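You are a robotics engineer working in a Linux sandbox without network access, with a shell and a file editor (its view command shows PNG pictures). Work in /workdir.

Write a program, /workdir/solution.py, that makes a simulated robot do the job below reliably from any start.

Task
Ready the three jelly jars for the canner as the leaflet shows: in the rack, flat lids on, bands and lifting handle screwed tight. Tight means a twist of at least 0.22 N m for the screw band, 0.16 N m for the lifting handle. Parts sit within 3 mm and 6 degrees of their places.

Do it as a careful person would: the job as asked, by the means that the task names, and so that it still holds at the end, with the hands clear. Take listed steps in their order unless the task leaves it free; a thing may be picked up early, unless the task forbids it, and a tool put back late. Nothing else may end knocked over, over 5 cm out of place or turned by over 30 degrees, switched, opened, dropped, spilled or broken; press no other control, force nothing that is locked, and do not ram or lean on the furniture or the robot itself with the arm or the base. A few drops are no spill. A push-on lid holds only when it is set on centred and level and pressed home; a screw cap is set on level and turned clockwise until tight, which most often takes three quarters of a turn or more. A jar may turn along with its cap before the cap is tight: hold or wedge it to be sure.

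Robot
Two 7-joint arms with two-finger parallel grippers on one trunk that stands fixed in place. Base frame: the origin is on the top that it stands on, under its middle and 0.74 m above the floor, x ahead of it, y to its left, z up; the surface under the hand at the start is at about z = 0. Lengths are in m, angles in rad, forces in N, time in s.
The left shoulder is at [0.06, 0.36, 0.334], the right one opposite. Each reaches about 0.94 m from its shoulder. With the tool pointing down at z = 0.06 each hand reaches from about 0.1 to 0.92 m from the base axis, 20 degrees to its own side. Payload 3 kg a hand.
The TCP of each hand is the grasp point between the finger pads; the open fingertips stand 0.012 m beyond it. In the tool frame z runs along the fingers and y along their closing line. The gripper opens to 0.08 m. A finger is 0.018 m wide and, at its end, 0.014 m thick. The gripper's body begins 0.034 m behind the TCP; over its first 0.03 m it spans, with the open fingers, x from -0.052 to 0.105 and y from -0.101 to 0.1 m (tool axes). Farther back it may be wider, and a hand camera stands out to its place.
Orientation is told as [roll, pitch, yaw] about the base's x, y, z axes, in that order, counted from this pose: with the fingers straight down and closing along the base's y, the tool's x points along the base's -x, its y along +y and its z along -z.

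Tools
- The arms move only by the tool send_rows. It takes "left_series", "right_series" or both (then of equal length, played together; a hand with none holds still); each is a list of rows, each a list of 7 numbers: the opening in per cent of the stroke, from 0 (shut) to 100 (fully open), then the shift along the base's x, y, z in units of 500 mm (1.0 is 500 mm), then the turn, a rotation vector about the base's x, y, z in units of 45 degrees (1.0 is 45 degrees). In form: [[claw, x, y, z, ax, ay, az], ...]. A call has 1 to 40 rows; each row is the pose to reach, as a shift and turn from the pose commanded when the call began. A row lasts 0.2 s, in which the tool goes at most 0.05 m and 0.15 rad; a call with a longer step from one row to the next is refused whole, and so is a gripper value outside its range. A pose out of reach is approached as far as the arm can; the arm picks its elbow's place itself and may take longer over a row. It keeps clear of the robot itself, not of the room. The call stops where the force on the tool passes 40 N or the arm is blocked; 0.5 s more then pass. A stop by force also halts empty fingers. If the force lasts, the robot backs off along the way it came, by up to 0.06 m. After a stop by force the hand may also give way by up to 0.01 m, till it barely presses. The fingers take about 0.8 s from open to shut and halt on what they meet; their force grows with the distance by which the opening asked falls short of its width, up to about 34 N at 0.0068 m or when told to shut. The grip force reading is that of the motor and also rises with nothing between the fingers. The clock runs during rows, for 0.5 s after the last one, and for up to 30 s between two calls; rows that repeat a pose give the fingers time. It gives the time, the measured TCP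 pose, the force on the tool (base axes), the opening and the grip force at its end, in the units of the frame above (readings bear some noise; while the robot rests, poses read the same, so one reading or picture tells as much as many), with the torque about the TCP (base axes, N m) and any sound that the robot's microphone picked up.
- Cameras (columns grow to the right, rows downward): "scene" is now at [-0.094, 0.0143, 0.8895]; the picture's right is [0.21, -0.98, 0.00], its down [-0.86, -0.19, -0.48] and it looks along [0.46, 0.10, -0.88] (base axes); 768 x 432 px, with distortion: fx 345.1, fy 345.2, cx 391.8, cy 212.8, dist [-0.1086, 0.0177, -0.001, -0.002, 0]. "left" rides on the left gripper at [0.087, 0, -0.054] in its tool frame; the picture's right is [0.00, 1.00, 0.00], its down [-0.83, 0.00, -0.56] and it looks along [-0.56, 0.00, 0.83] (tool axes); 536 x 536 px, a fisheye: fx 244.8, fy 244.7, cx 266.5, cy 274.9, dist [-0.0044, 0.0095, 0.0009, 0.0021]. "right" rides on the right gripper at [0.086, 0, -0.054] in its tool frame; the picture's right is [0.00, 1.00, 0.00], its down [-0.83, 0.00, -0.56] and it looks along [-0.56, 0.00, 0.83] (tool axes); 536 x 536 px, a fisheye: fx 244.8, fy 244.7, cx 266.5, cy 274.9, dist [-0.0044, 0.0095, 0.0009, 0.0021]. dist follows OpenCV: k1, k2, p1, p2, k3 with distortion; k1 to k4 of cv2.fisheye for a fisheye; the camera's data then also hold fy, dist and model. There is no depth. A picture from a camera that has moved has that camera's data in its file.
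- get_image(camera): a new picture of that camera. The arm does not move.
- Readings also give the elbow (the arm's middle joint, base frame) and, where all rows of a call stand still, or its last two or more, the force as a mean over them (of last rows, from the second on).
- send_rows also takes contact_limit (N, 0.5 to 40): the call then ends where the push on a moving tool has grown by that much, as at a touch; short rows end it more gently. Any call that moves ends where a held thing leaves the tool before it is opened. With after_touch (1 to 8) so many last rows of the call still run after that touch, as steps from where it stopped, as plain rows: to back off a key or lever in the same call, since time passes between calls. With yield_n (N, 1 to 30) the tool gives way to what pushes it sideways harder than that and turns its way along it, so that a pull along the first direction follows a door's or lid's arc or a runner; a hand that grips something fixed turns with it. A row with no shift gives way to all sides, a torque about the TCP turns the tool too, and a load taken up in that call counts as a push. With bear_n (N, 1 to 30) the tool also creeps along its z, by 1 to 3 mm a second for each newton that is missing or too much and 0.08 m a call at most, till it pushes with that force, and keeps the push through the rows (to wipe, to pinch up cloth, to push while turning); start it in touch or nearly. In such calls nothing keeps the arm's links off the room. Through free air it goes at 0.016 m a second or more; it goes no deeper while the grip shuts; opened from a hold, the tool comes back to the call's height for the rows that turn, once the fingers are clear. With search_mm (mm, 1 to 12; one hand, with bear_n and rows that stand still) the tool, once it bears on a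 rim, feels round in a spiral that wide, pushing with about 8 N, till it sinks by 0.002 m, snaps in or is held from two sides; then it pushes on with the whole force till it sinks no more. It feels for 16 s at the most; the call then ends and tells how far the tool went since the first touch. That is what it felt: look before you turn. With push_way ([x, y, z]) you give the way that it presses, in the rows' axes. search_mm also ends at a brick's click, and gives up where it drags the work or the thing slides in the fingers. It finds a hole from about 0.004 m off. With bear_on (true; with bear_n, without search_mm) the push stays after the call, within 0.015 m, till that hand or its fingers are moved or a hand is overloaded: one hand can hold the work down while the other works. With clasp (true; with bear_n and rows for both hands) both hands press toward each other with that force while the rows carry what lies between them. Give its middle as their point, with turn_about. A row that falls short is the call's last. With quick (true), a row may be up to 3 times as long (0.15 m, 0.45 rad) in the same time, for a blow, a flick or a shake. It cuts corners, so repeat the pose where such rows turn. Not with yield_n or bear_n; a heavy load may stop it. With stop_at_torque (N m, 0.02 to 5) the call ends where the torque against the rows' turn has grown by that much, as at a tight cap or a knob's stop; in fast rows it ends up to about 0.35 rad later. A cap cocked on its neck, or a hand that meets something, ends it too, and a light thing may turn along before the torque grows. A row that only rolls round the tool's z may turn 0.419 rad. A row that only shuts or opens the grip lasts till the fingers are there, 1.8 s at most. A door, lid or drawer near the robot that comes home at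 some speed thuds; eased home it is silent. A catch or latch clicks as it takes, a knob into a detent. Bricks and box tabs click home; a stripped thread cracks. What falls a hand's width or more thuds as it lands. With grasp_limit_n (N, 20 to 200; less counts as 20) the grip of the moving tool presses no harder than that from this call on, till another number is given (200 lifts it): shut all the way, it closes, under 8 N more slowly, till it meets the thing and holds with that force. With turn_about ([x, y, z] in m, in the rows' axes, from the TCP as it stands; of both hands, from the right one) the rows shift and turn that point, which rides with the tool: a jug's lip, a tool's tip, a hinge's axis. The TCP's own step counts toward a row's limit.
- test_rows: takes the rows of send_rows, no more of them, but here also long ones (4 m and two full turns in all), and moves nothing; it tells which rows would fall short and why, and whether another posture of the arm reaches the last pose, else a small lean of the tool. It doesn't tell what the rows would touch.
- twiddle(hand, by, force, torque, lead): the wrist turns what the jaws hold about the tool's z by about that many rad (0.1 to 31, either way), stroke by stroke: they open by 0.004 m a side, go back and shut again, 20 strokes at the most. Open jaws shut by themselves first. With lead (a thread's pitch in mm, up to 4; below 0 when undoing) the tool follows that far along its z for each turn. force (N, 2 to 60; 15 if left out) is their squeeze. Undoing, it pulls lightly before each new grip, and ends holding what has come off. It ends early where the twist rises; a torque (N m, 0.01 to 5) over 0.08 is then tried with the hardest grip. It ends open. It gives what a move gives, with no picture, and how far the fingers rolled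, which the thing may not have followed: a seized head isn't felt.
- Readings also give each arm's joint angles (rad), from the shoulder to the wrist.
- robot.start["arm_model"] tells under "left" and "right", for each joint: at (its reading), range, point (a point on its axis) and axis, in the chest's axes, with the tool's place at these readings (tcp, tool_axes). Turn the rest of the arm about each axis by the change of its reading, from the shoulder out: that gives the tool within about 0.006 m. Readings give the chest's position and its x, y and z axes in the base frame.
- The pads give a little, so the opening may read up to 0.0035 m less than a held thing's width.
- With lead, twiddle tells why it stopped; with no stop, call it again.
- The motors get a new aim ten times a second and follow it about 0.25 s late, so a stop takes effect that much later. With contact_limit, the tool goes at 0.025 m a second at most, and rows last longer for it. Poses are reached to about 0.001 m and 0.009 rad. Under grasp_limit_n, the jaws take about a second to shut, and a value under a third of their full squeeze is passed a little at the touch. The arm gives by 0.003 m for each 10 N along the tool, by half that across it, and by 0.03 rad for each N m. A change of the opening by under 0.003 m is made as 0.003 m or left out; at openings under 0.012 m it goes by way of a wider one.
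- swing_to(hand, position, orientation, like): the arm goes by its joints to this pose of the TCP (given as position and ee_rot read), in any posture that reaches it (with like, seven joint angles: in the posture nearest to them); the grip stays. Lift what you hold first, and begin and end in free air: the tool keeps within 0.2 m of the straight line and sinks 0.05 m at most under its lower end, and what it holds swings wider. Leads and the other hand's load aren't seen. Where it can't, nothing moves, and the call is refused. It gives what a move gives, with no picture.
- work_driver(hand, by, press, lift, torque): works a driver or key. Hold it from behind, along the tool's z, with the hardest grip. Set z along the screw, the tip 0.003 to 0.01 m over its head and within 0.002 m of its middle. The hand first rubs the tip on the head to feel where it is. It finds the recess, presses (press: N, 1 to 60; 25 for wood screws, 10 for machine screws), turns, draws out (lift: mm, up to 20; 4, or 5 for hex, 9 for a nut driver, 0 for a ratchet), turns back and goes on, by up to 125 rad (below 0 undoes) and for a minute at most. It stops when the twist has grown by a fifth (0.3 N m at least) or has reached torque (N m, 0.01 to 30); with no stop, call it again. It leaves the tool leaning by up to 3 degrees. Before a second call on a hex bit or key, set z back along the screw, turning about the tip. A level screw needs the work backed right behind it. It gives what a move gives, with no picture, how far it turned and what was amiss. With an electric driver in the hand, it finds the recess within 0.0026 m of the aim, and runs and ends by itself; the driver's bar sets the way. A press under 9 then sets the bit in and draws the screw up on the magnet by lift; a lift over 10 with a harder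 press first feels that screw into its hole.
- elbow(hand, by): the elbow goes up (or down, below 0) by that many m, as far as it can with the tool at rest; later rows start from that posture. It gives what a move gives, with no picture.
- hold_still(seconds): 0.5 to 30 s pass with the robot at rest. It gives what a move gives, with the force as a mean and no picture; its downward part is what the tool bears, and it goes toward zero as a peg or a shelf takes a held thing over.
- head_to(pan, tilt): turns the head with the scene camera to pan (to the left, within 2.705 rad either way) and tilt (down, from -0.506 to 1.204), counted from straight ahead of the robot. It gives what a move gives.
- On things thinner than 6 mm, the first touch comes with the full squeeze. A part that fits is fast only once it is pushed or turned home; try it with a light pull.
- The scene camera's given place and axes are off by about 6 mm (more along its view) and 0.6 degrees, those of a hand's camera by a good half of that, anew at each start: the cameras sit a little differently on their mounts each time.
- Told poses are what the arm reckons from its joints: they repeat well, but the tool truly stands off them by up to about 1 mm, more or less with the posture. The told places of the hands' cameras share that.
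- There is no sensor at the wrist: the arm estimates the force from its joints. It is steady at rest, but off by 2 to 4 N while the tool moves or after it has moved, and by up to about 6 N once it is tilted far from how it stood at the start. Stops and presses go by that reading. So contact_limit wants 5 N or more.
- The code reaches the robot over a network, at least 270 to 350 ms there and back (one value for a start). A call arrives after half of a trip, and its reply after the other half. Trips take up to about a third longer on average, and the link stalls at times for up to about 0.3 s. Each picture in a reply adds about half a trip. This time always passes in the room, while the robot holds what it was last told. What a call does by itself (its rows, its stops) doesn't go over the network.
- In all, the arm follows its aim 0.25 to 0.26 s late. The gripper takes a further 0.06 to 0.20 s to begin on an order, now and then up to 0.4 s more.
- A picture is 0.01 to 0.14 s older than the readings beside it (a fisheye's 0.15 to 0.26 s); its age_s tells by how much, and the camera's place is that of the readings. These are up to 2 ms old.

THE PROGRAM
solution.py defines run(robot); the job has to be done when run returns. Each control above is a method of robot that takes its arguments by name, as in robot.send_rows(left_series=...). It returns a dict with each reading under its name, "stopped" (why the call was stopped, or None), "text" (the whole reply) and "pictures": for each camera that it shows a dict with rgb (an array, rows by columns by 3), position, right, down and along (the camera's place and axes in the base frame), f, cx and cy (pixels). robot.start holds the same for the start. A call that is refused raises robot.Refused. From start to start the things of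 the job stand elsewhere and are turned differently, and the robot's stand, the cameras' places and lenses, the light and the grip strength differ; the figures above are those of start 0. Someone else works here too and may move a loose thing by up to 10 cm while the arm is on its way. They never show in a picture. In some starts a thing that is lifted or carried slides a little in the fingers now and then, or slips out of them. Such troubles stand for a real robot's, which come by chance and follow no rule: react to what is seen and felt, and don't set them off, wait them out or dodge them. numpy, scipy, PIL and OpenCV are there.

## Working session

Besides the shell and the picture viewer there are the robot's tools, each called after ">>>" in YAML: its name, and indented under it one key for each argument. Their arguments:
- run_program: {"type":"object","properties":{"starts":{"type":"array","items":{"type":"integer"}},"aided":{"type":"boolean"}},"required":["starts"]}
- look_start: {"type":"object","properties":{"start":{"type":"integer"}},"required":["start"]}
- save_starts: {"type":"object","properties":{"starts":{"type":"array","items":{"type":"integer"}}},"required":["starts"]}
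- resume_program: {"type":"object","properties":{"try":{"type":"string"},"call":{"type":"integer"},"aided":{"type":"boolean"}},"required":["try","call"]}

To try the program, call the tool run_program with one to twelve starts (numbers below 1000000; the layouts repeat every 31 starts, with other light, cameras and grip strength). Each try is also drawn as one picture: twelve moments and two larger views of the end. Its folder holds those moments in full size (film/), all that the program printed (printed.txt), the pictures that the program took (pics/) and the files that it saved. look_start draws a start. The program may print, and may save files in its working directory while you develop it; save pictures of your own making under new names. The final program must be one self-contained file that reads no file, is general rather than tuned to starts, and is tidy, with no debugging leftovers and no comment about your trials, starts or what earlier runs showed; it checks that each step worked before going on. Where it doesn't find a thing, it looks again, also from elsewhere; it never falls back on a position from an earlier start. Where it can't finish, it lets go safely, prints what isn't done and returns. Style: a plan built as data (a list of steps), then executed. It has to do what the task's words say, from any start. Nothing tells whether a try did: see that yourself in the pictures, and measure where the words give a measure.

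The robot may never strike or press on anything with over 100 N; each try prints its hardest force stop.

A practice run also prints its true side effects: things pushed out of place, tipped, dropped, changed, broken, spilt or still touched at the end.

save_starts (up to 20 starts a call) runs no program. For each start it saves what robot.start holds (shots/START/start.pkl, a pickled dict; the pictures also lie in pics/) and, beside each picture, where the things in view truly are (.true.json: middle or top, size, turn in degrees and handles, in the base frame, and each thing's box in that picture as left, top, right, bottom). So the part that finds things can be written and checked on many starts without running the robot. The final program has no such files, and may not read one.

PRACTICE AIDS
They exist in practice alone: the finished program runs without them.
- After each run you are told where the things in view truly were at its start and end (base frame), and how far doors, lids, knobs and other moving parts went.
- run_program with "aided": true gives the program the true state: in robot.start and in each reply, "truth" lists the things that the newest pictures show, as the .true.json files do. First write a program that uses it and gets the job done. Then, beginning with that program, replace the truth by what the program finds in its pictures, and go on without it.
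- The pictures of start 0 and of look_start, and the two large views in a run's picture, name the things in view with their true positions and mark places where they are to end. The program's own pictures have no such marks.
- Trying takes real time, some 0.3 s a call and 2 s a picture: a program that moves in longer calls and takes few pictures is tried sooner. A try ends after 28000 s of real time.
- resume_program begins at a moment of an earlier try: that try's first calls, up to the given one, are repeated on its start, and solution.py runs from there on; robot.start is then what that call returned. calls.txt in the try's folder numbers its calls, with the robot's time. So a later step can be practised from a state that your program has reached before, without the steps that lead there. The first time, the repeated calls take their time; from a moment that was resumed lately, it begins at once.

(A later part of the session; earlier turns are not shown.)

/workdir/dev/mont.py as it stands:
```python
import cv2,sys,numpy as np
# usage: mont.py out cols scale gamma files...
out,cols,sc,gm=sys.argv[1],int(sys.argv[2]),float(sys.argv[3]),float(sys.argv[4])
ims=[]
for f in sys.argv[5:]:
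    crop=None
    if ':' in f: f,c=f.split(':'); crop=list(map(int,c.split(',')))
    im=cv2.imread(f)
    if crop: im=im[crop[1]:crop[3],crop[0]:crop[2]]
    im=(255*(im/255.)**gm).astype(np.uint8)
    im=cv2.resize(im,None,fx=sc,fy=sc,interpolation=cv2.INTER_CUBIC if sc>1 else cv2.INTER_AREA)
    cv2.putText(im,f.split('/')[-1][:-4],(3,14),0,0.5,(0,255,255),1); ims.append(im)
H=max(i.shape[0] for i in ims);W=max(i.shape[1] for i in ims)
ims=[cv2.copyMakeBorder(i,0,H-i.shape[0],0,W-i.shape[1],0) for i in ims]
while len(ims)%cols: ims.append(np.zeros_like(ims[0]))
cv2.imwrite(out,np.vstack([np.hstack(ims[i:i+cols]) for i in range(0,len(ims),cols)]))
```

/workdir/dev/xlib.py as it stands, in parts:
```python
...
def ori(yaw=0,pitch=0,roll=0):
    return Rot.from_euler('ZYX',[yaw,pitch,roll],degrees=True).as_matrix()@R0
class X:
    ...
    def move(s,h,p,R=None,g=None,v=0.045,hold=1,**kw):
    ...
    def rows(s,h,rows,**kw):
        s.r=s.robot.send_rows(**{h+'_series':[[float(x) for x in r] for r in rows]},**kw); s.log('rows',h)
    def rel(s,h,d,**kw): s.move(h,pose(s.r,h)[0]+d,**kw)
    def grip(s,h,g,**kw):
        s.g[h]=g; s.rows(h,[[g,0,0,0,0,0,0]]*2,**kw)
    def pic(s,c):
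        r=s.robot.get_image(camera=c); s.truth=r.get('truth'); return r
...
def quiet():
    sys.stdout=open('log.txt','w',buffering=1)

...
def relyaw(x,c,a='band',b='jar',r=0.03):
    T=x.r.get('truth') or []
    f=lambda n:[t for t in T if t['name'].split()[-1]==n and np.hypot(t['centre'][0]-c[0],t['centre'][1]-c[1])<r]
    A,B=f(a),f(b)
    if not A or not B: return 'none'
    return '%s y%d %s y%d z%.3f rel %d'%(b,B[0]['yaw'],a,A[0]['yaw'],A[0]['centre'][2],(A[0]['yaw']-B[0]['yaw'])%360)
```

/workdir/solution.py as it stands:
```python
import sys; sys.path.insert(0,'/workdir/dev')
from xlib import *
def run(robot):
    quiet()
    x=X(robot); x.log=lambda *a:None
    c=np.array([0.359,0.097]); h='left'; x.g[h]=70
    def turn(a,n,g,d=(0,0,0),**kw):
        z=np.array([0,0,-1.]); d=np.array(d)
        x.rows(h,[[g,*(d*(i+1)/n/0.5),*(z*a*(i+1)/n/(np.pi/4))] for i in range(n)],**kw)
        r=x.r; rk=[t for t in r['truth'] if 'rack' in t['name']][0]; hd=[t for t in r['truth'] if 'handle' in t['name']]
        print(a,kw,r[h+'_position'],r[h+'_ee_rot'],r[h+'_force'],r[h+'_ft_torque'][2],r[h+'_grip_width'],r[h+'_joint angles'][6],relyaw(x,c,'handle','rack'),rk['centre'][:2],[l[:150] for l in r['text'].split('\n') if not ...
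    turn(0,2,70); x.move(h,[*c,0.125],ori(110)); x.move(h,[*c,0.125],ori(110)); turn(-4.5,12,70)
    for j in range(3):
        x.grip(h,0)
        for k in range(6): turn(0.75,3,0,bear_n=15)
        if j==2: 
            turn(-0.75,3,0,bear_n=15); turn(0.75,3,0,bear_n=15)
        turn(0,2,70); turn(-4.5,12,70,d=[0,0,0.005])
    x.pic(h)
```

```bash
cd /workdir; D=$(ls -d runs/* | tail -1); echo $D; cat $D/log.txt | cut -c1-260;  python3 dev/mont.py dev/a.png 3 1 0.7 runs/013_start0/pics/252_left.png runs/005_start0/pics/$(ls runs/005_start0/pics | grep right.png | sed -n 4p) runs/005_start0/pics/$(ls runs/005_start0/pics | grep right.png | sed -n 14p)
```

```text
runs/014_start0
0 {} [0.3587, 0.0976, 0.129] [-0.002, 0.0, 2.267] [1.6, 0.5, 0.0] -0.04 0.056 -3.311 rack y-90 handle y32 z0.075 rel 122 [0.359, 0.097] 
-4.5 {} [0.3591, 0.097, 0.1245] [0.002, -0.003, 0.14] [1.8, 1.3, 0.4] -0.18 0.056 0.866 rack y-90 handle y32 z0.075 rel 122 [0.359, 0.097] 
0.75 {'bear_n': 15} [0.3592, 0.0968, 0.1242] [0.002, -0.004, -0.613] [-3.6, 5.8, 15.7] -0.07 0.0333 0.11 rack y-89 handle y-11 z0.075 rel 78 [0.359, 0.097] 
0.75 {'bear_n': 15} [0.3592, 0.0967, 0.1241] [0.002, -0.003, -1.362] [-1.9, 3.2, 10.7] -0.01 0.0333 -0.646 rack y-89 handle y-54 z0.075 rel 35 [0.359, 0.097] 
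0.75 {'bear_n': 15} [0.3591, 0.0967, 0.124] [0.002, -0.003, -2.113] [-2.5, 3.3, 11.5] 0.02 0.0333 -1.403 rack y-90 handle y-97 z0.075 rel 353 [0.359, 0.097] 
0.75 {'bear_n': 15} [0.359, 0.0968, 0.1237] [0.0, -0.003, -2.862] [-3.4, 4.2, 12.1] 0.0 0.0333 -2.15 rack y-90 handle y-139 z0.075 rel 311 [0.359, 0.097] 
0.75 {'bear_n': 15} [0.3591, 0.097, 0.1236] [0.0, -0.003, 2.672] [-4.4, 4.4, 14.5] -0.08 0.0333 -2.894 rack y-90 handle y178 z0.075 rel 268 [0.359, 0.097] 
0.75 {'bear_n': 15} [0.3593, 0.0971, 0.1235] [0.0, -0.002, 1.915] [-2.3, 2.7, 11.5] -0.23 0.0333 -3.644 rack y-90 handle y134 z0.074 rel 224 [0.359, 0.097] 
0 {} [0.3592, 0.0971, 0.1234] [-0.002, -0.002, 1.915] [1.2, 0.9, -0.1] -0.27 0.0563 -3.646 rack y-90 handle y134 z0.075 rel 224 [0.359, 0.097] 
-4.5 {} [0.3593, 0.0969, 0.1242] [0.005, -0.007, 0.141] [0.7, 1.0, 0.1] -0.14 0.0563 0.878 rack y-90 handle y134 z0.075 rel 224 [0.359, 0.097] 
0.75 {'bear_n': 15} [0.3597, 0.0968, 0.1239] [0.005, -0.005, -0.614] [-3.7, 4.1, 15.4] -0.12 0.0336 0.117 rack y-90 handle y92 z0.074 rel 182 [0.359, 0.097] 
0.75 {'bear_n': 15} [0.3597, 0.0968, 0.1237] [0.003, -0.005, -1.363] [-2.8, 0.8, 12.9] 0.07 0.0336 -0.646 rack y-90 handle y49 z0.074 rel 139 [0.359, 0.097] 
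0.75 {'bear_n': 15} [0.3596, 0.0967, 0.1236] [0.003, -0.005, -2.116] [-3.4, 1.6, 15.6] -0.19 0.0336 -1.408 rack y-90 handle y6 z0.074 rel 96 [0.359, 0.097] 
0.75 {'bear_n': 15} [0.3596, 0.0967, 0.1235] [0.002, -0.005, -2.866] [-4.7, 6.3, 17.7] 0.13 0.0336 -2.157 rack y-90 handle y-37 z0.074 rel 53 [0.359, 0.097] 
0.75 {'bear_n': 15} [0.3594, 0.0967, 0.1233] [0.002, -0.004, 2.667] [-3.0, 2.4, 15.7] -0.2 0.0336 -2.902 rack y-90 handle y-80 z0.074 rel 10 [0.359, 0.097] 
0.75 {'bear_n': 15} [0.3595, 0.0967, 0.1232] [0.002, -0.004, 1.92] [-2.6, 4.3, 13.8] 0.02 0.0336 -3.641 rack y-90 handle y-123 z0.074 rel 327 [0.36, 0.097] 
0 {} [0.3593, 0.0968, 0.1231] [0.0, -0.002, 1.92] [0.7, 0.5, 0.4] 0.03 0.0563 -3.641 rack y-90 handle y-123 z0.074 rel 327 [0.36, 0.097] 
-4.5 {} [0.3594, 0.0973, 0.1243] [0.002, -0.007, 0.143] [1.3, 1.0, -0.4] -0.06 0.0563 0.876 rack y-90 handle y-123 z0.074 rel 327 [0.36, 0.097] 
0.75 {'bear_n': 15} [0.3596, 0.0969, 0.1241] [0.004, -0.007, -0.614] [-1.8, 3.7, 13.0] -0.16 0.0333 0.112 rack y-90 handle y-166 z0.074 rel 284 [0.36, 0.097] 
0.75 {'bear_n': 15} [0.3598, 0.097, 0.124] [0.002, -0.007, -1.361] [-4.2, 4.3, 15.6] 0.07 0.0333 -0.649 rack y-90 handle y151 z0.074 rel 241 [0.36, 0.097] 
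0.75 {'bear_n': 15} [0.3599, 0.0969, 0.1238] [0.002, -0.007, -2.115] [-1.1, 5.3, 13.4] 0.03 0.0333 -1.408 rack y-90 handle y108 z0.073 rel 198 [0.36, 0.097] 
0.75 {'bear_n': 15} [0.36, 0.0967, 0.1236] [0.002, -0.007, -2.862] [0.4, 1.6, 13.8] -0.12 0.0333 -2.157 rack y-90 handle y65 z0.073 rel 155 [0.36, 0.097] 
0.75 {'bear_n': 15} [0.3599, 0.0965, 0.1235] [0.0, -0.005, 2.672] [0.8, 4.3, 15.5] -0.15 0.0333 -2.894 rack y-90 handle y22 z0.073 rel 112 [0.36, 0.097] 
0.75 {'bear_n': 15} [0.3598, 0.0964, 0.1233] [0.0, -0.004, 1.92] [0.1, 2.7, 15.0] -0.08 0.0333 -3.639 rack y-90 handle y-21 z0.073 rel 69 [0.36, 0.097] 
-0.75 {'bear_n': 15} [0.36, 0.0966, 0.1234] [0.0, 0.0, 2.671] [-0.9, 0.9, 15.1] -0.09 0.0333 -2.894 rack y-90 handle y22 z0.073 rel 112 [0.36, 0.097] 
0.75 {'bear_n': 15} [0.36, 0.0965, 0.1233] [0.0, 0.002, 1.916] [-2.2, 0.8, 14.4] -0.15 0.0333 -3.648 rack y-90 handle y-21 z0.073 rel 69 [0.36, 0.097] 
0 {} [0.3597, 0.0965, 0.1232] [0.0, 0.002, 1.916] [0.3, 0.2, 1.0] -0.15 0.0563 -3.644 rack y-90 handle y-21 z0.073 rel 69 [0.36, 0.097] 
-4.5 {} [0.3589, 0.0972, 0.1231] [0.002, -0.004, 0.141] [1.4, 1.4, -0.3] -0.22 0.0563 0.871 rack y-90 handle y-21 z0.073 rel 69 [0.36, 0.097] 
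```

View /workdir/dev/a.png

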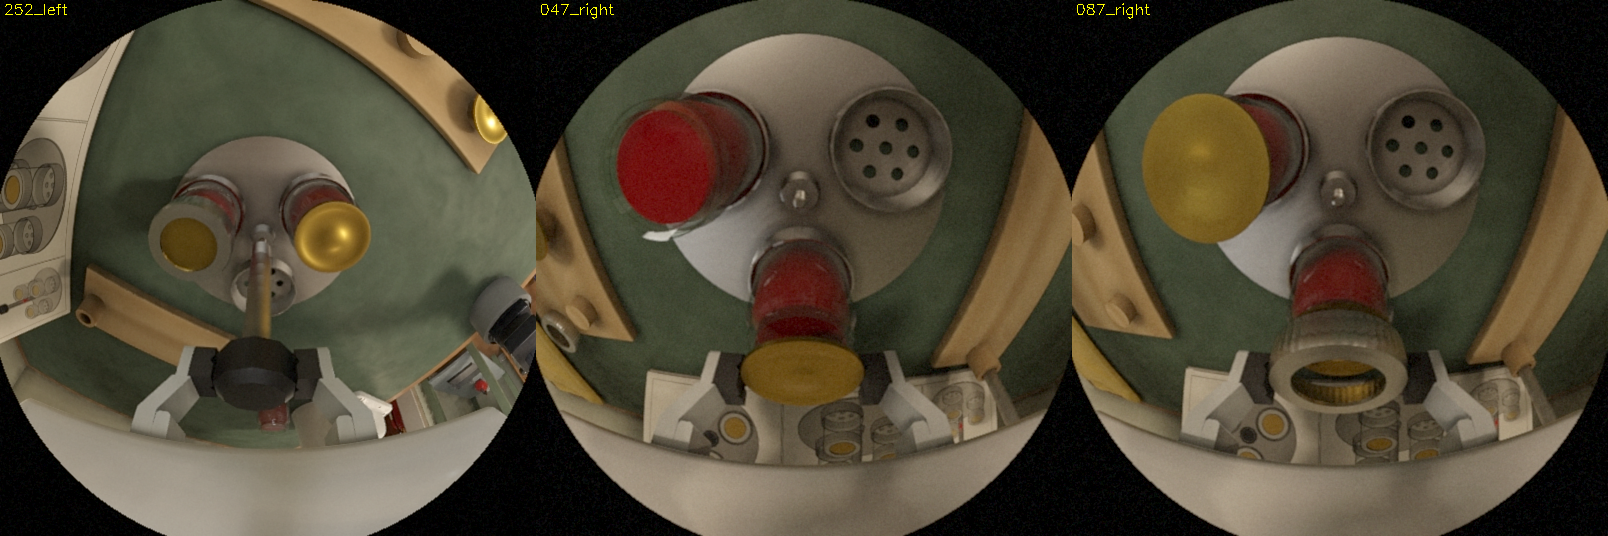

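```bash
cd /workdir; tail -1 runs/014_start0/calls.txt; python3 - <<'E'
s=open('/workdir/solution.py').read()
i=s.index("    turn(0,2,70); x.move")
s=s[:i]+'''    for j in range(2):
        x.grip(h,0)
        for k in range(6): turn(0.75,3,0,bear_n=20,stop_at_torque=0.3)
        if j==1:
            turn(-0.75,3,0,bear_n=20); turn(0.75,3,0,bear_n=20)
            break
        a=0.87-x.r[h+'_joint angles'][6]
        turn(0,2,70); turn(-a,12,70,d=[0,0,0.005])
'''
open('/workdir/solution.py','w').write(s)
E
```

```text
283 431.2 s get_image
```

>>> resume_program:
  try: "014_start0"
  call: 283
  aided: true

```text
start 0: the program ran to its end; ended at 461 s after 18 calls; force stops 0; side effects: cj handle is still touched; picture: runs/015_start0/film.png
truly, at the start (base frame, m): canning rack middle [0.352, 0.09, 0.013], turned -90.0 degrees; currant jelly jar middle [0.192, 0.352, 0.031], turned -110.0 degrees; flat lid middle [0.26, -0.117, 0.029], turned -89.0 degrees; currant jelly jar middle [0.323, 0.295, 0.043], turned -170.0 degrees; flat lid middle [0.348, -0.116, 0.029], turned -89.0 degrees; currant jelly jar middle [0.419, 0.275, 0.043], turned -93.0 degrees; flat lid middle [0.436, -0.114, 0.029], turned -89.0 degrees; lifting handle middle [0.497, 0.271, 0.072], turned -93.0 degrees; screw band middle [0.224, -0.202, 0.02], turned -104.0 degrees; screw band middle [0.321, -0.21, 0.02], turned 9.0 degrees; screw band middle [0.473, -0.187, 0.02], turned 169.0 degrees; yellow t-shirt middle [0.537, -0.385, 0.006], its own corners (two of the hem, then the upper outer ends) [[0.371, -0.509, 0.002], [0.703, -0.509, 0.002], [0.605, -0.406, 0.005], [0.468, -0.401, 0.005]], the middle of its top edge [0.537, -0.485, 0.006], 51% lying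 open; canning leaflet middle [0.638, 0.119, 0.133], turned -91.0 degrees; lid board middle [0.349, -0.159, 0.014], turned -89.0 degrees; jar board middle [0.367, 0.278, 0.02], turned -93.0 degrees
truly, at the end (base frame, m): canning rack middle [0.37, 0.088, 0.013], turned -172.0 degrees; currant jelly jar middle [0.192, 0.352, 0.031], turned -110.0 degrees; flat lid middle [0.26, -0.117, 0.029], turned -89.0 degrees; currant jelly jar middle [0.321, 0.106, 0.034], turned 108.0 degrees; flat lid middle [0.321, 0.106, 0.065], turned -171.0 degrees; currant jelly jar middle [0.378, 0.036, 0.034], turned 134.0 degrees; flat lid middle [0.378, 0.036, 0.065], turned 140.0 degrees; lifting handle middle [0.37, 0.088, 0.072], turned -50.0 degrees; screw band middle [0.224, -0.202, 0.02], turned -104.0 degrees; screw band middle [0.321, -0.21, 0.02], turned 9.0 degrees; screw band middle [0.378, 0.036, 0.062], turned -46.0 degrees; jar board middle [0.367, 0.278, 0.02], turned -93.0 degrees; canning leaflet middle [0.638, 0.119, 0.133], turned -91.0 degrees; lid board middle [0.349, -0.159, 0.014], turned -89.0 degrees; yellow t-shirt middle [0.537, -0.385, 0.006], its own corners (two of the hem, then the upper outer ends) [[0.371, -0.509, 0.002], [0.703, -0.509, 0.002], [0.605, -0.406, 0.005], [0.468, -0.401, 0.005]], the middle of its top edge [0.537, -0.485, 0.006], 51% lying open
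```

```bash
cd /workdir; D=$(ls -d runs/* | tail -1); echo $D; cat $D/log.txt | sed "s/{[^}]*}//" | cut -c1-230
```

```text
runs/015_start0
0.75  [0.3594, 0.0972, 0.1228] [0.002, -0.005, -0.611] [-4.5, 5.6, 21.7] 0.03 0.0329 0.117 rack y-90 handle y-64 z0.073 rel 26 [0.36, 0.097] 
0.75  [0.3596, 0.0977, 0.1228] [0.002, -0.007, -1.363] [-5.7, 5.1, 18.3] -0.16 0.0329 -0.651 rack y-90 handle y-107 z0.073 rel 343 [0.36, 0.097] 
0.75  [0.3601, 0.0975, 0.1227] [0.002, -0.007, -2.114] [-2.1, 5.2, 18.8] -0.17 0.0329 -1.408 rack y-90 handle y-151 z0.073 rel 299 [0.36, 0.097] 
0.75  [0.3606, 0.0971, 0.1223] [0.0, -0.005, -2.861] [-1.9, 7.3, 21.7] 0.05 0.0329 -2.147 rack y-90 handle y167 z0.073 rel 257 [0.36, 0.097] 
0.75  [0.3606, 0.0967, 0.1221] [0.002, -0.002, 2.67] [-1.0, 3.6, 17.9] -0.13 0.0329 -2.89 rack y-90 handle y123 z0.072 rel 213 [0.36, 0.097] 
0.75  [0.3602, 0.0959, 0.1221] [0.0, 0.002, 1.922] [-1.9, 2.4, 18.4] -0.13 0.0325 -3.637 rack y-90 handle y80 z0.072 rel 170 [0.36, 0.097] 
0  [0.36, 0.0961, 0.122] [0.0, 0.002, 1.922] [0.8, 1.2, 0.0] -0.12 0.0556 -3.637 rack y-90 handle y80 z0.072 rel 170 [0.36, 0.097] 
-4.507  [0.3594, 0.0967, 0.1206] [0.003, -0.007, 0.15] [0.5, 0.6, 1.6] 0.13 0.0556 0.899 rack y-90 handle y80 z0.072 rel 170 [0.36, 0.097] 
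0.75  [0.3595, 0.0972, 0.1204] [0.005, -0.005, -0.6] [-5.2, 6.5, 19.1] 0.08 0.0322 0.14 rack y-90 handle y38 z0.072 rel 128 [0.36, 0.097] 
0.75  [0.361, 0.0961, 0.1201] [0.005, -0.009, -1.093] [-1.3, 0.9, 1.7] 0.01 0.0318 -0.354 rack y-109 handle y10 z0.072 rel 119 [0.361, 0.096] ['stopped in row 3 (left hand): the torque grew by the amount asked; the commanded pose 
0.75  [0.3627, 0.0947, 0.12] [0.007, -0.011, -1.26] [-0.5, 1.1, -0.2] -0.02 0.0318 -0.522 rack y-119 handle y1 z0.072 rel 120 [0.363, 0.094] ['stopped in row 3 (left hand): the torque grew by the amount asked; the commanded pose i
0.75  [0.3652, 0.0929, 0.12] [0.011, -0.012, -1.539] [0.8, 1.6, 1.2] 0.1 0.0318 -0.799 rack y-136 handle y-15 z0.072 rel 121 [0.365, 0.092] ['stopped in row 3 (left hand): the torque grew by the amount asked; the commanded pose is
0.75  [0.3669, 0.0911, 0.1202] [0.012, -0.012, -1.822] [-1.3, 1.5, 0.7] 0.17 0.0318 -1.086 rack y-152 handle y-31 z0.072 rel 121 [0.367, 0.091] ['stopped in row 3 (left hand): the torque grew by the amount asked; the commanded pos
0.75  [0.3691, 0.0891, 0.1199] [0.014, -0.012, -2.152] [-0.5, 1.2, 1.0] 0.24 0.0318 -1.417 rack y-172 handle y-50 z0.072 rel 122 [0.368, 0.089] ['stopped in row 3 (left hand): the torque grew by the amount asked; the commanded pos
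-0.75  [0.3697, 0.0885, 0.1198] [0.016, -0.012, -1.409] [-4.1, 4.2, 18.4] -0.03 0.0318 -0.641 rack y-172 handle y-8 z0.072 rel 164 [0.37, 0.088] 
0.75  [0.37, 0.0884, 0.1196] [0.015, -0.012, -2.147] [-2.2, 2.7, 17.2] 0.3 0.0318 -1.408 rack y-172 handle y-50 z0.072 rel 122 [0.37, 0.088] 
```

```bash
cd /workdir; cat > solution.py <<'E'
import sys; sys.path.insert(0,'/workdir/dev')
from xlib import *
def run(robot):
    quiet()
    x=X(robot); x.g['right']=90; x.log=lambda *a:None
    c=[0.408,0.095]; st={'a':0}
    def turn(a,n,g,**kw):
        x.rows('right',[[g,0,0,0,0,0,-a*(i+1)/n/(np.pi/4)] for i in range(n)],**kw); st['a']-=a
        r=x.r; print('%.2f lag %.3f Tr %.2f Tl %.2f w %.4f'%(a,r['right_ee_rot'][2]-st['a'],r['right_ft_torque'][2],r['left_ft_torque'][2],r['right_grip_width']),relyaw(x,c),[l[:150] for l in r['text'].split('\n') if not l.startswith(('left','right','chest','head','clock','stops so'))] or '')
    x.grip('right',90)
    x.rel('right',[0,0,0.03]); 
    x.move('right',[*c,0.066],ori(30)); x.move('right',[*c,0.066],ori(30)); x.grip('right',0)
    x.rel('right',[0,0,0.1]); c=[0.36,0.0]; x.move('right',[*c,0.298],ori(30))
    RL=np.array([[0,0,-1],[1,0,0],[0,-1,0]],float).T
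    x.r=robot.swing_to(hand='left',position=[0.36,0.12,0.25],orientation=[0,-1.5707,-1.5707])
    x.move('left',[0.36,0.002,0.25],RL,g=100); x.grip('left',0); x.pic('left')
    st['a']=x.r['right_ee_rot'][2]
    for i in range(8): turn(-0.03,2,0)
    for i in range(26): turn(0.025,2,0)
    for i in range(12): turn(-0.025,2,0)
    for i in range(16): turn(0.025,2,0)
    x.grip('right',90); x.grip('right',0); print('regrip')
    for i in range(12): turn(-0.025,2,0)
E
```

```text
(no output)
```

>>> resume_program:
  try: "008_start0"
  call: 171
  aided: true

```text
start 0: the program ran to its end; ended at 369 s after 87 calls; force stops 0; side effects: cj jar3 is still touched; cj band3 is still touched; picture: runs/016_start0/film.png
truly, at the start (base frame, m): canning rack middle [0.352, 0.09, 0.013], turned -90.0 degrees; currant jelly jar middle [0.192, 0.352, 0.031], turned -110.0 degrees; flat lid middle [0.26, -0.117, 0.029], turned -89.0 degrees; currant jelly jar middle [0.323, 0.295, 0.043], turned -170.0 degrees; flat lid middle [0.348, -0.116, 0.029], turned -89.0 degrees; currant jelly jar middle [0.419, 0.275, 0.043], turned -93.0 degrees; flat lid middle [0.436, -0.114, 0.029], turned -89.0 degrees; lifting handle middle [0.497, 0.271, 0.072], turned -93.0 degrees; screw band middle [0.224, -0.202, 0.02], turned -104.0 degrees; screw band middle [0.321, -0.21, 0.02], turned 9.0 degrees; screw band middle [0.473, -0.187, 0.02], turned 169.0 degrees; yellow t-shirt middle [0.537, -0.385, 0.006], its own corners (two of the hem, then the upper outer ends) [[0.371, -0.509, 0.002], [0.703, -0.509, 0.002], [0.605, -0.406, 0.005], [0.468, -0.401, 0.005]], the middle of its top edge [0.537, -0.485, 0.006], 51% lying open; canning leaflet middle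 [0.638, 0.119, 0.133], turned -91.0 degrees; lid board middle [0.349, -0.159, 0.014], turned -89.0 degrees; jar board middle [0.367, 0.278, 0.02], turned -93.0 degrees
truly, at the end (base frame, m): canning rack middle [0.355, 0.093, 0.013], turned -89.0 degrees; currant jelly jar middle [0.192, 0.352, 0.031], turned -110.0 degrees; flat lid middle [0.26, -0.117, 0.029], turned -89.0 degrees; currant jelly jar middle [0.331, 0.047, 0.034], turned -169.0 degrees; flat lid middle [0.331, 0.046, 0.065], turned -88.0 degrees; currant jelly jar middle [0.36, 0.001, 0.266], turned -99.0 degrees; flat lid middle [0.36, 0.002, 0.297], turned -95.0 degrees; screw band middle [0.224, -0.202, 0.02], turned -104.0 degrees; screw band middle [0.321, -0.21, 0.02], turned 9.0 degrees; screw band middle [0.36, 0.001, 0.294], turned 74.0 degrees; lid board middle [0.349, -0.159, 0.014], turned -89.0 degrees; canning leaflet middle [0.638, 0.119, 0.133], turned -91.0 degrees; jar board middle [0.367, 0.278, 0.02], turned -93.0 degrees
```

```bash
cd /workdir; D=$(ls -d runs/* | tail -1); echo $D; cat $D/log.txt | sed "s/z0.29. //" | cut -c1-130
```

```text
runs/016_start0
-0.03 lag 0.001 Tr -0.08 Tl -0.19 w 0.0546 jar y-96 band y87 rel 183 
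-0.03 lag 0.003 Tr -0.08 Tl -0.22 w 0.0546 jar y-96 band y88 rel 184 
-0.03 lag 0.004 Tr -0.09 Tl -0.21 w 0.0546 jar y-96 band y90 rel 186 
-0.03 lag -0.003 Tr -0.10 Tl -0.33 w 0.0546 jar y-96 band y92 rel 188 
-0.03 lag -0.002 Tr 0.00 Tl -0.41 w 0.0546 jar y-96 band y93 rel 189 
-0.03 lag 0.001 Tr -0.13 Tl -0.40 w 0.0546 jar y-96 band y95 rel 191 
-0.03 lag 0.003 Tr -0.11 Tl -0.28 w 0.0546 jar y-96 band y97 rel 193 
-0.03 lag 0.004 Tr -0.11 Tl -0.35 w 0.0546 jar y-96 band y99 rel 195 
0.03 lag 0.006 Tr -0.05 Tl -0.41 w 0.0546 jar y-96 band y98 rel 194 
0.03 lag 0.002 Tr 0.01 Tl -0.34 w 0.0546 jar y-96 band y96 rel 192 
0.03 lag 0.002 Tr -0.05 Tl -0.36 w 0.0546 jar y-96 band y95 rel 191 
0.03 lag 0.007 Tr -0.06 Tl -0.31 w 0.0546 jar y-96 band y93 rel 189 
0.03 lag 0.002 Tr 0.02 Tl -0.31 w 0.0546 jar y-96 band y92 rel 188 
0.03 lag 0.002 Tr 0.04 Tl -0.31 w 0.0546 jar y-96 band y90 rel 186 
0.03 lag 0.003 Tr 0.05 Tl -0.35 w 0.0546 jar y-96 band y89 rel 185 
0.03 lag 0.007 Tr -0.02 Tl -0.39 w 0.0546 jar y-96 band y88 rel 184 
0.03 lag 0.007 Tr -0.15 Tl -0.34 w 0.0546 jar y-96 band y86 rel 182 
0.03 lag 0.006 Tr 0.02 Tl -0.34 w 0.0546 jar y-96 band y85 rel 181 
0.03 lag -0.002 Tr -0.15 Tl -0.22 w 0.0546 jar y-96 band y83 rel 179 
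0.03 lag 0.003 Tr -0.11 Tl -0.20 w 0.0546 jar y-96 band y82 rel 178 
0.03 lag 0.003 Tr 0.00 Tl -0.15 w 0.0546 jar y-96 band y80 rel 176 
0.03 lag 0.005 Tr -0.09 Tl -0.22 w 0.0546 jar y-96 band y79 rel 175 
0.03 lag 0.009 Tr -0.03 Tl -0.17 w 0.0546 jar y-96 band y78 rel 174 
0.03 lag 0.005 Tr -0.05 Tl -0.20 w 0.0546 jar y-96 band y76 rel 172 
0.03 lag 0.003 Tr 0.01 Tl -0.16 w 0.0546 jar y-96 band y75 rel 171 
0.03 lag 0.006 Tr -0.02 Tl -0.21 w 0.0546 jar y-96 band y73 rel 169 
0.03 lag 0.006 Tr 0.08 Tl -0.32 w 0.0546 jar y-96 band y72 rel 168 
0.03 lag 0.012 Tr 0.21 Tl -0.49 w 0.0546 jar y-97 band y71 rel 168 
0.03 lag 0.016 Tr 0.28 Tl -0.56 w 0.0546 jar y-97 band y70 rel 167 
0.03 lag 0.016 Tr 0.47 Tl -0.73 w 0.0546 jar y-97 band y68 rel 165 
0.03 lag 0.024 Tr 0.63 Tl -0.83 w 0.0546 jar y-97 band y68 rel 165 
0.03 lag 0.028 Tr 0.80 Tl -0.91 w 0.0546 jar y-97 band y67 rel 164 
0.03 lag 0.034 Tr 0.84 Tl -1.01 w 0.0546 jar y-98 band y66 rel 164 
0.03 lag 0.035 Tr 0.86 Tl -1.04 w 0.0546 jar y-98 band y65 rel 163 
-0.03 lag 0.017 Tr 0.43 Tl -0.66 w 0.0546 jar y-98 band y65 rel 163 
-0.03 lag 0.004 Tr 0.07 Tl -0.24 w 0.0546 jar y-97 band y66 rel 163 
-0.03 lag -0.009 Tr -0.38 Tl 0.04 w 0.0546 jar y-96 band y67 rel 163 
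-0.03 lag -0.020 Tr -0.81 Tl 0.47 w 0.0546 jar y-96 band y68 rel 164 
-0.03 lag -0.012 Tr -0.49 Tl 0.21 w 0.0546 jar y-96 band y69 rel 165 
-0.03 lag 0.000 Tr -0.33 Tl 0.00 w 0.0546 jar y-97 band y71 rel 168 
-0.03 lag -0.002 Tr -0.22 Tl -0.10 w 0.0546 jar y-97 band y73 rel 170 
-0.03 lag 0.002 Tr -0.10 Tl -0.33 w 0.0546 jar y-97 band y75 rel 172 
-0.03 lag 0.000 Tr -0.02 Tl -0.28 w 0.0546 jar y-97 band y76 rel 173 
-0.03 lag -0.003 Tr -0.02 Tl -0.30 w 0.0546 jar y-97 band y77 rel 174 
-0.03 lag 0.002 Tr -0.08 Tl -0.37 w 0.0546 jar y-97 band y79 rel 176 
-0.03 lag 0.002 Tr -0.06 Tl -0.40 w 0.0546 jar y-97 band y80 rel 177 
0.03 lag 0.004 Tr -0.08 Tl -0.43 w 0.0546 jar y-97 band y79 rel 176 
0.03 lag 0.002 Tr 0.07 Tl -0.26 w 0.0546 jar y-97 band y77 rel 174 
0.03 lag 0.004 Tr -0.02 Tl -0.33 w 0.0546 jar y-97 band y76 rel 173 
0.03 lag 0.004 Tr -0.10 Tl -0.27 w 0.0546 jar y-97 band y75 rel 172 
0.03 lag 0.008 Tr -0.29 Tl -0.27 w 0.0546 jar y-97 band y73 rel 170 
0.03 lag 0.005 Tr 0.06 Tl -0.36 w 0.0546 jar y-97 band y72 rel 169 
0.03 lag 0.011 Tr 0.17 Tl -0.45 w 0.0546 jar y-97 band y71 rel 168 
0.03 lag 0.012 Tr 0.35 Tl -0.51 w 0.0546 jar y-98 band y69 rel 167 
0.03 lag 0.017 Tr 0.46 Tl -0.62 w 0.0546 jar y-98 band y68 rel 166 
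0.03 lag 0.009 Tr 0.17 Tl -0.48 w 0.0546 jar y-98 band y66 rel 164 
0.03 lag 0.023 Tr 0.44 Tl -0.74 w 0.0546 jar y-98 band y66 rel 164 
0.03 lag 0.031 Tr 0.81 Tl -1.11 w 0.0546 jar y-99 band y65 rel 164 
0.03 lag 0.030 Tr 0.76 Tl -1.19 w 0.0546 jar y-100 band y64 rel 164 
0.03 lag 0.036 Tr 0.81 Tl -1.26 w 0.0546 jar y-100 band y63 rel 163 
0.03 lag 0.040 Tr 1.06 Tl -1.46 w 0.0546 jar y-101 band y62 rel 163 
0.03 lag 0.025 Tr 0.78 Tl -1.04 w 0.0549 jar y-101 band y62 rel 163 
regrip
-0.03 lag -0.009 Tr -0.44 Tl -0.09 w 0.0549 jar y-99 band y64 rel 163 
-0.03 lag -0.010 Tr -0.46 Tl 0.05 w 0.0549 jar y-99 band y64 rel 163 
-0.03 lag -0.003 Tr -0.27 Tl -0.04 w 0.0546 jar y-99 band y64 rel 163 
-0.03 lag -0.009 Tr -0.48 Tl 0.11 w 0.0546 jar y-99 band y64 rel 163 
-0.03 lag -0.013 Tr -0.68 Tl 0.16 w 0.0546 jar y-98 band y65 rel 163 
-0.03 lag -0.021 Tr -0.77 Tl 0.38 w 0.0546 jar y-98 band y65 rel 163 
-0.03 lag -0.021 Tr -0.89 Tl 0.37 w 0.0546 jar y-98 band y66 rel 164 
-0.03 lag -0.012 Tr -0.62 Tl 0.00 w 0.0546 jar y-98 band y68 rel 166 
-0.03 lag -0.006 Tr -0.32 Tl -0.18 w 0.0546 jar y-99 band y69 rel 168 
-0.03 lag 0.000 Tr -0.20 Tl -0.32 w 0.0546 jar y-99 band y71 rel 170 
-0.03 lag -0.003 Tr -0.12 Tl -0.38 w 0.0546 jar y-99 band y72 rel 171 
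-0.03 lag 0.000 Tr -0.20 Tl -0.27 w 0.0546 jar y-99 band y74 rel 173 
```

```bash
cd /workdir; ls; ls dev runs; cat dev/common.py; cat dev/xlib.py; cat dev/mont.py
```

```text
dev
pics
runs
shots
solution.py
start0
dev:
__pycache__
a.png
common.py
mont.py
sheet.py
sheet0.png
sheet12.png
sheet18.png
sheet24.png
sheet30.png
sheet6.png
xlib.py

runs:
003_start0
004_start0
005_start0
006_start0
007_start0
008_start0
009_start0
010_start0
011_start0
012_start0
013_start0
014_start0
015_start0
016_start0
import json,pickle,glob,numpy as np,cv2
def truth(s):
    th={}
    for c in ('scene','left','right'):
        for t in json.load(open(f'/workdir/shots/{s}/pics/000_{c}.true.json'))['things']:
            if 'centre' in t: th[(t['name'],tuple(t['centre']))]=t
    return [t for k,t in sorted(th.items())]
def start(s): return pickle.load(open(f'/workdir/shots/{s}/start.pkl','rb'))
class Cam:
    def __init__(s,d,rgb=None):
        s.p=np.array(d['position'],float); s.R=np.array([d['right'],d['down'],d['along']],float).T
        u,_,vt=np.linalg.svd(s.R); s.R=u@vt
        s.f=np.array([d['f'],d['fy']]); s.c=np.array([d['cx'],d['cy']]); s.k=np.array(d['dist'],float); s.fish=d['model']=='fisheye'
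        s.rgb=d.get('rgb') if rgb is None else rgb
    def proj(s,P):
        q=(np.asarray(P,float)-s.p)@s.R
        if s.fish:
            r=np.hypot(q[...,0],q[...,1])+1e-12; t=np.arctan2(r,q[...,2]); t2=t*t
            td=t*(1+t2*(s.k[0]+t2*(s.k[1]+t2*(s.k[2]+t2*s.k[3]))))
            return q[...,:2]*(td/r)[...,None]*s.f+s.c
        x=q[...,0]/q[...,2];y=q[...,1]/q[...,2];r2=x*x+y*y;k=s.k
        m=1+r2*(k[0]+r2*(k[1]+r2*k[4]))
        return np.stack([x*m+2*k[2]*x*y+k[3]*(r2+2*x*x),y*m+k[2]*(r2+2*y*y)+2*k[3]*x*y],-1)*s.f+s.c
def load(f):
    f=f[:-4] if f.endswith('.png') else f
    return Cam(json.load(open(f+'.json')),cv2.imread(f+'.png')[...,::-1].copy())
def ortho(cam,o,u,v,w,h,res,grid=0.01,gm=0.7):
    o,u,v=map(np.array,(o,u,v))
    a=(np.arange(int(w/res))+.5)*res-w/2; b=(np.arange(int(h/res))+.5)*res-h/2
    P=o+a[None,:,None]*u-b[:,None,None]*v
    uv=cam.proj(P).astype(np.float32)
    im=cv2.remap(cam.rgb[...,::-1],uv[...,0],uv[...,1],cv2.INTER_CUBIC)
    im=(255*(im/255.)**gm).astype(np.uint8)
    if grid:
        for i in range(-50,51):
            for j in range(-50,51):
                x=int((i*grid+w/2)/res);y=int((h/2-j*grid)/res)
                cv2.circle(im,(x,y),2 if i==0 or j==0 else 1,(0,255,255) if (i,j)!=(0,0) else (255,0,255),-1)
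    return im
import numpy as np, os, sys, time, pickle
from scipy.spatial.transform import Rotation as Rot
R0=np.diag([-1.,1,-1])
def pose(r,h):
    return np.array(r[h+'_position']), Rot.from_euler('xyz',r[h+'_ee_rot']).as_matrix()@R0
def ori(yaw=0,pitch=0,roll=0):
    return Rot.from_euler('ZYX',[yaw,pitch,roll],degrees=True).as_matrix()@R0
class X:
    def __init__(s,robot):
        s.robot=robot; s.r=robot.start; s.g={'left':100,'right':100}; s.n=0
        if 'left_position' not in s.r: s.r=robot.hold_still(seconds=0.5)
    def log(s,tag,h):
        r=s.r
        print(tag,h,r['clock'],r[h+'_position'],r[h+'_ee_rot'],'F',r[h+'_force'],'T',r[h+'_ft_torque'],'w',r[h+'_grip_width'],r[h+'_grip_force'],[l[:110] for l in r['text'].split('\n') if not l.startswith(('left','right','chest','head','clock'))] or '')
    def move(s,h,p,R=None,g=None,v=0.045,hold=1,**kw):
        p0,Rc=pose(s.r,h)
        if R is None: R=Rc
        if g is not None: s.g[h]=g
        d=np.array(p)-p0; w=Rot.from_matrix(R@Rc.T).as_rotvec()
        n=max(1,int(np.ceil(max(np.linalg.norm(d)/v,np.linalg.norm(w)/0.14))))
        n=min(n,39)
        rows=[[s.g[h],*(d*k/n/0.5),*(w*k/n/(np.pi/4))] for k in range(1,n+1)]
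        rows+=[rows[-1]]*hold
        s.r=s.robot.send_rows(**{h+'_series':[[float(x) for x in r] for r in rows]},**kw)
        s.log('move',h)
    def rows(s,h,rows,**kw):
        s.r=s.robot.send_rows(**{h+'_series':[[float(x) for x in r] for r in rows]},**kw); s.log('rows',h)
    def rel(s,h,d,**kw): s.move(h,pose(s.r,h)[0]+d,**kw)
    def grip(s,h,g,**kw):
        s.g[h]=g; s.rows(h,[[g,0,0,0,0,0,0]]*2,**kw)
    def pic(s,c):
        r=s.robot.get_image(camera=c); s.truth=r.get('truth'); return r
    def show(s,*names):
        for t in s.truth or []:
            if any(n in t['name'] for n in names): print('   T',t['name'],t['centre'],t['yaw'],t['tilt'],{k:v for k,v in t.items() if k not in('name','centre','yaw','tilt','size','foot_top_z','box')} or '')
def quiet():
    sys.stdout=open('log.txt','w',buffering=1)

def near(x,c,r=0.03):
    print('   T',' | '.join('%s %s y%d t%d'%(t['name'].split()[-1],t['centre'],t['yaw'],t['tilt']) for t in x.truth if 'yaw' in t and (np.hypot(t['centre'][0]-c[0],t['centre'][1]-c[1])<r or 'rack' in t['name'])))
def relyaw(x,c,a='band',b='jar',r=0.03):
    T=x.r.get('truth') or []
    f=lambda n:[t for t in T if t['name'].split()[-1]==n and np.hypot(t['centre'][0]-c[0],t['centre'][1]-c[1])<r]
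    A,B=f(a),f(b)
    if not A or not B: return 'none'
    return '%s y%d %s y%d z%.3f rel %d'%(b,B[0]['yaw'],a,A[0]['yaw'],A[0]['centre'][2],(A[0]['yaw']-B[0]['yaw'])%360)
import cv2,sys,numpy as np
# usage: mont.py out cols scale gamma files...
out,cols,sc,gm=sys.argv[1],int(sys.argv[2]),float(sys.argv[3]),float(sys.argv[4])
ims=[]
for f in sys.argv[5:]:
    crop=None
    if ':' in f: f,c=f.split(':'); crop=list(map(int,c.split(',')))
    im=cv2.imread(f)
    if crop: im=im[crop[1]:crop[3],crop[0]:crop[2]]
    im=(255*(im/255.)**gm).astype(np.uint8)
    im=cv2.resize(im,None,fx=sc,fy=sc,interpolation=cv2.INTER_CUBIC if sc>1 else cv2.INTER_AREA)
    cv2.putText(im,f.split('/')[-1][:-4],(3,14),0,0.5,(0,255,255),1); ims.append(im)
H=max(i.shape[0] for i in ims);W=max(i.shape[1] for i in ims)
ims=[cv2.copyMakeBorder(i,0,H-i.shape[0],0,W-i.shape[1],0) for i in ims]
while len(ims)%cols: ims.append(np.zeros_like(ims[0]))
cv2.imwrite(out,np.vstack([np.hstack(ims[i:i+cols]) for i in range(0,len(ims),cols)]))
```

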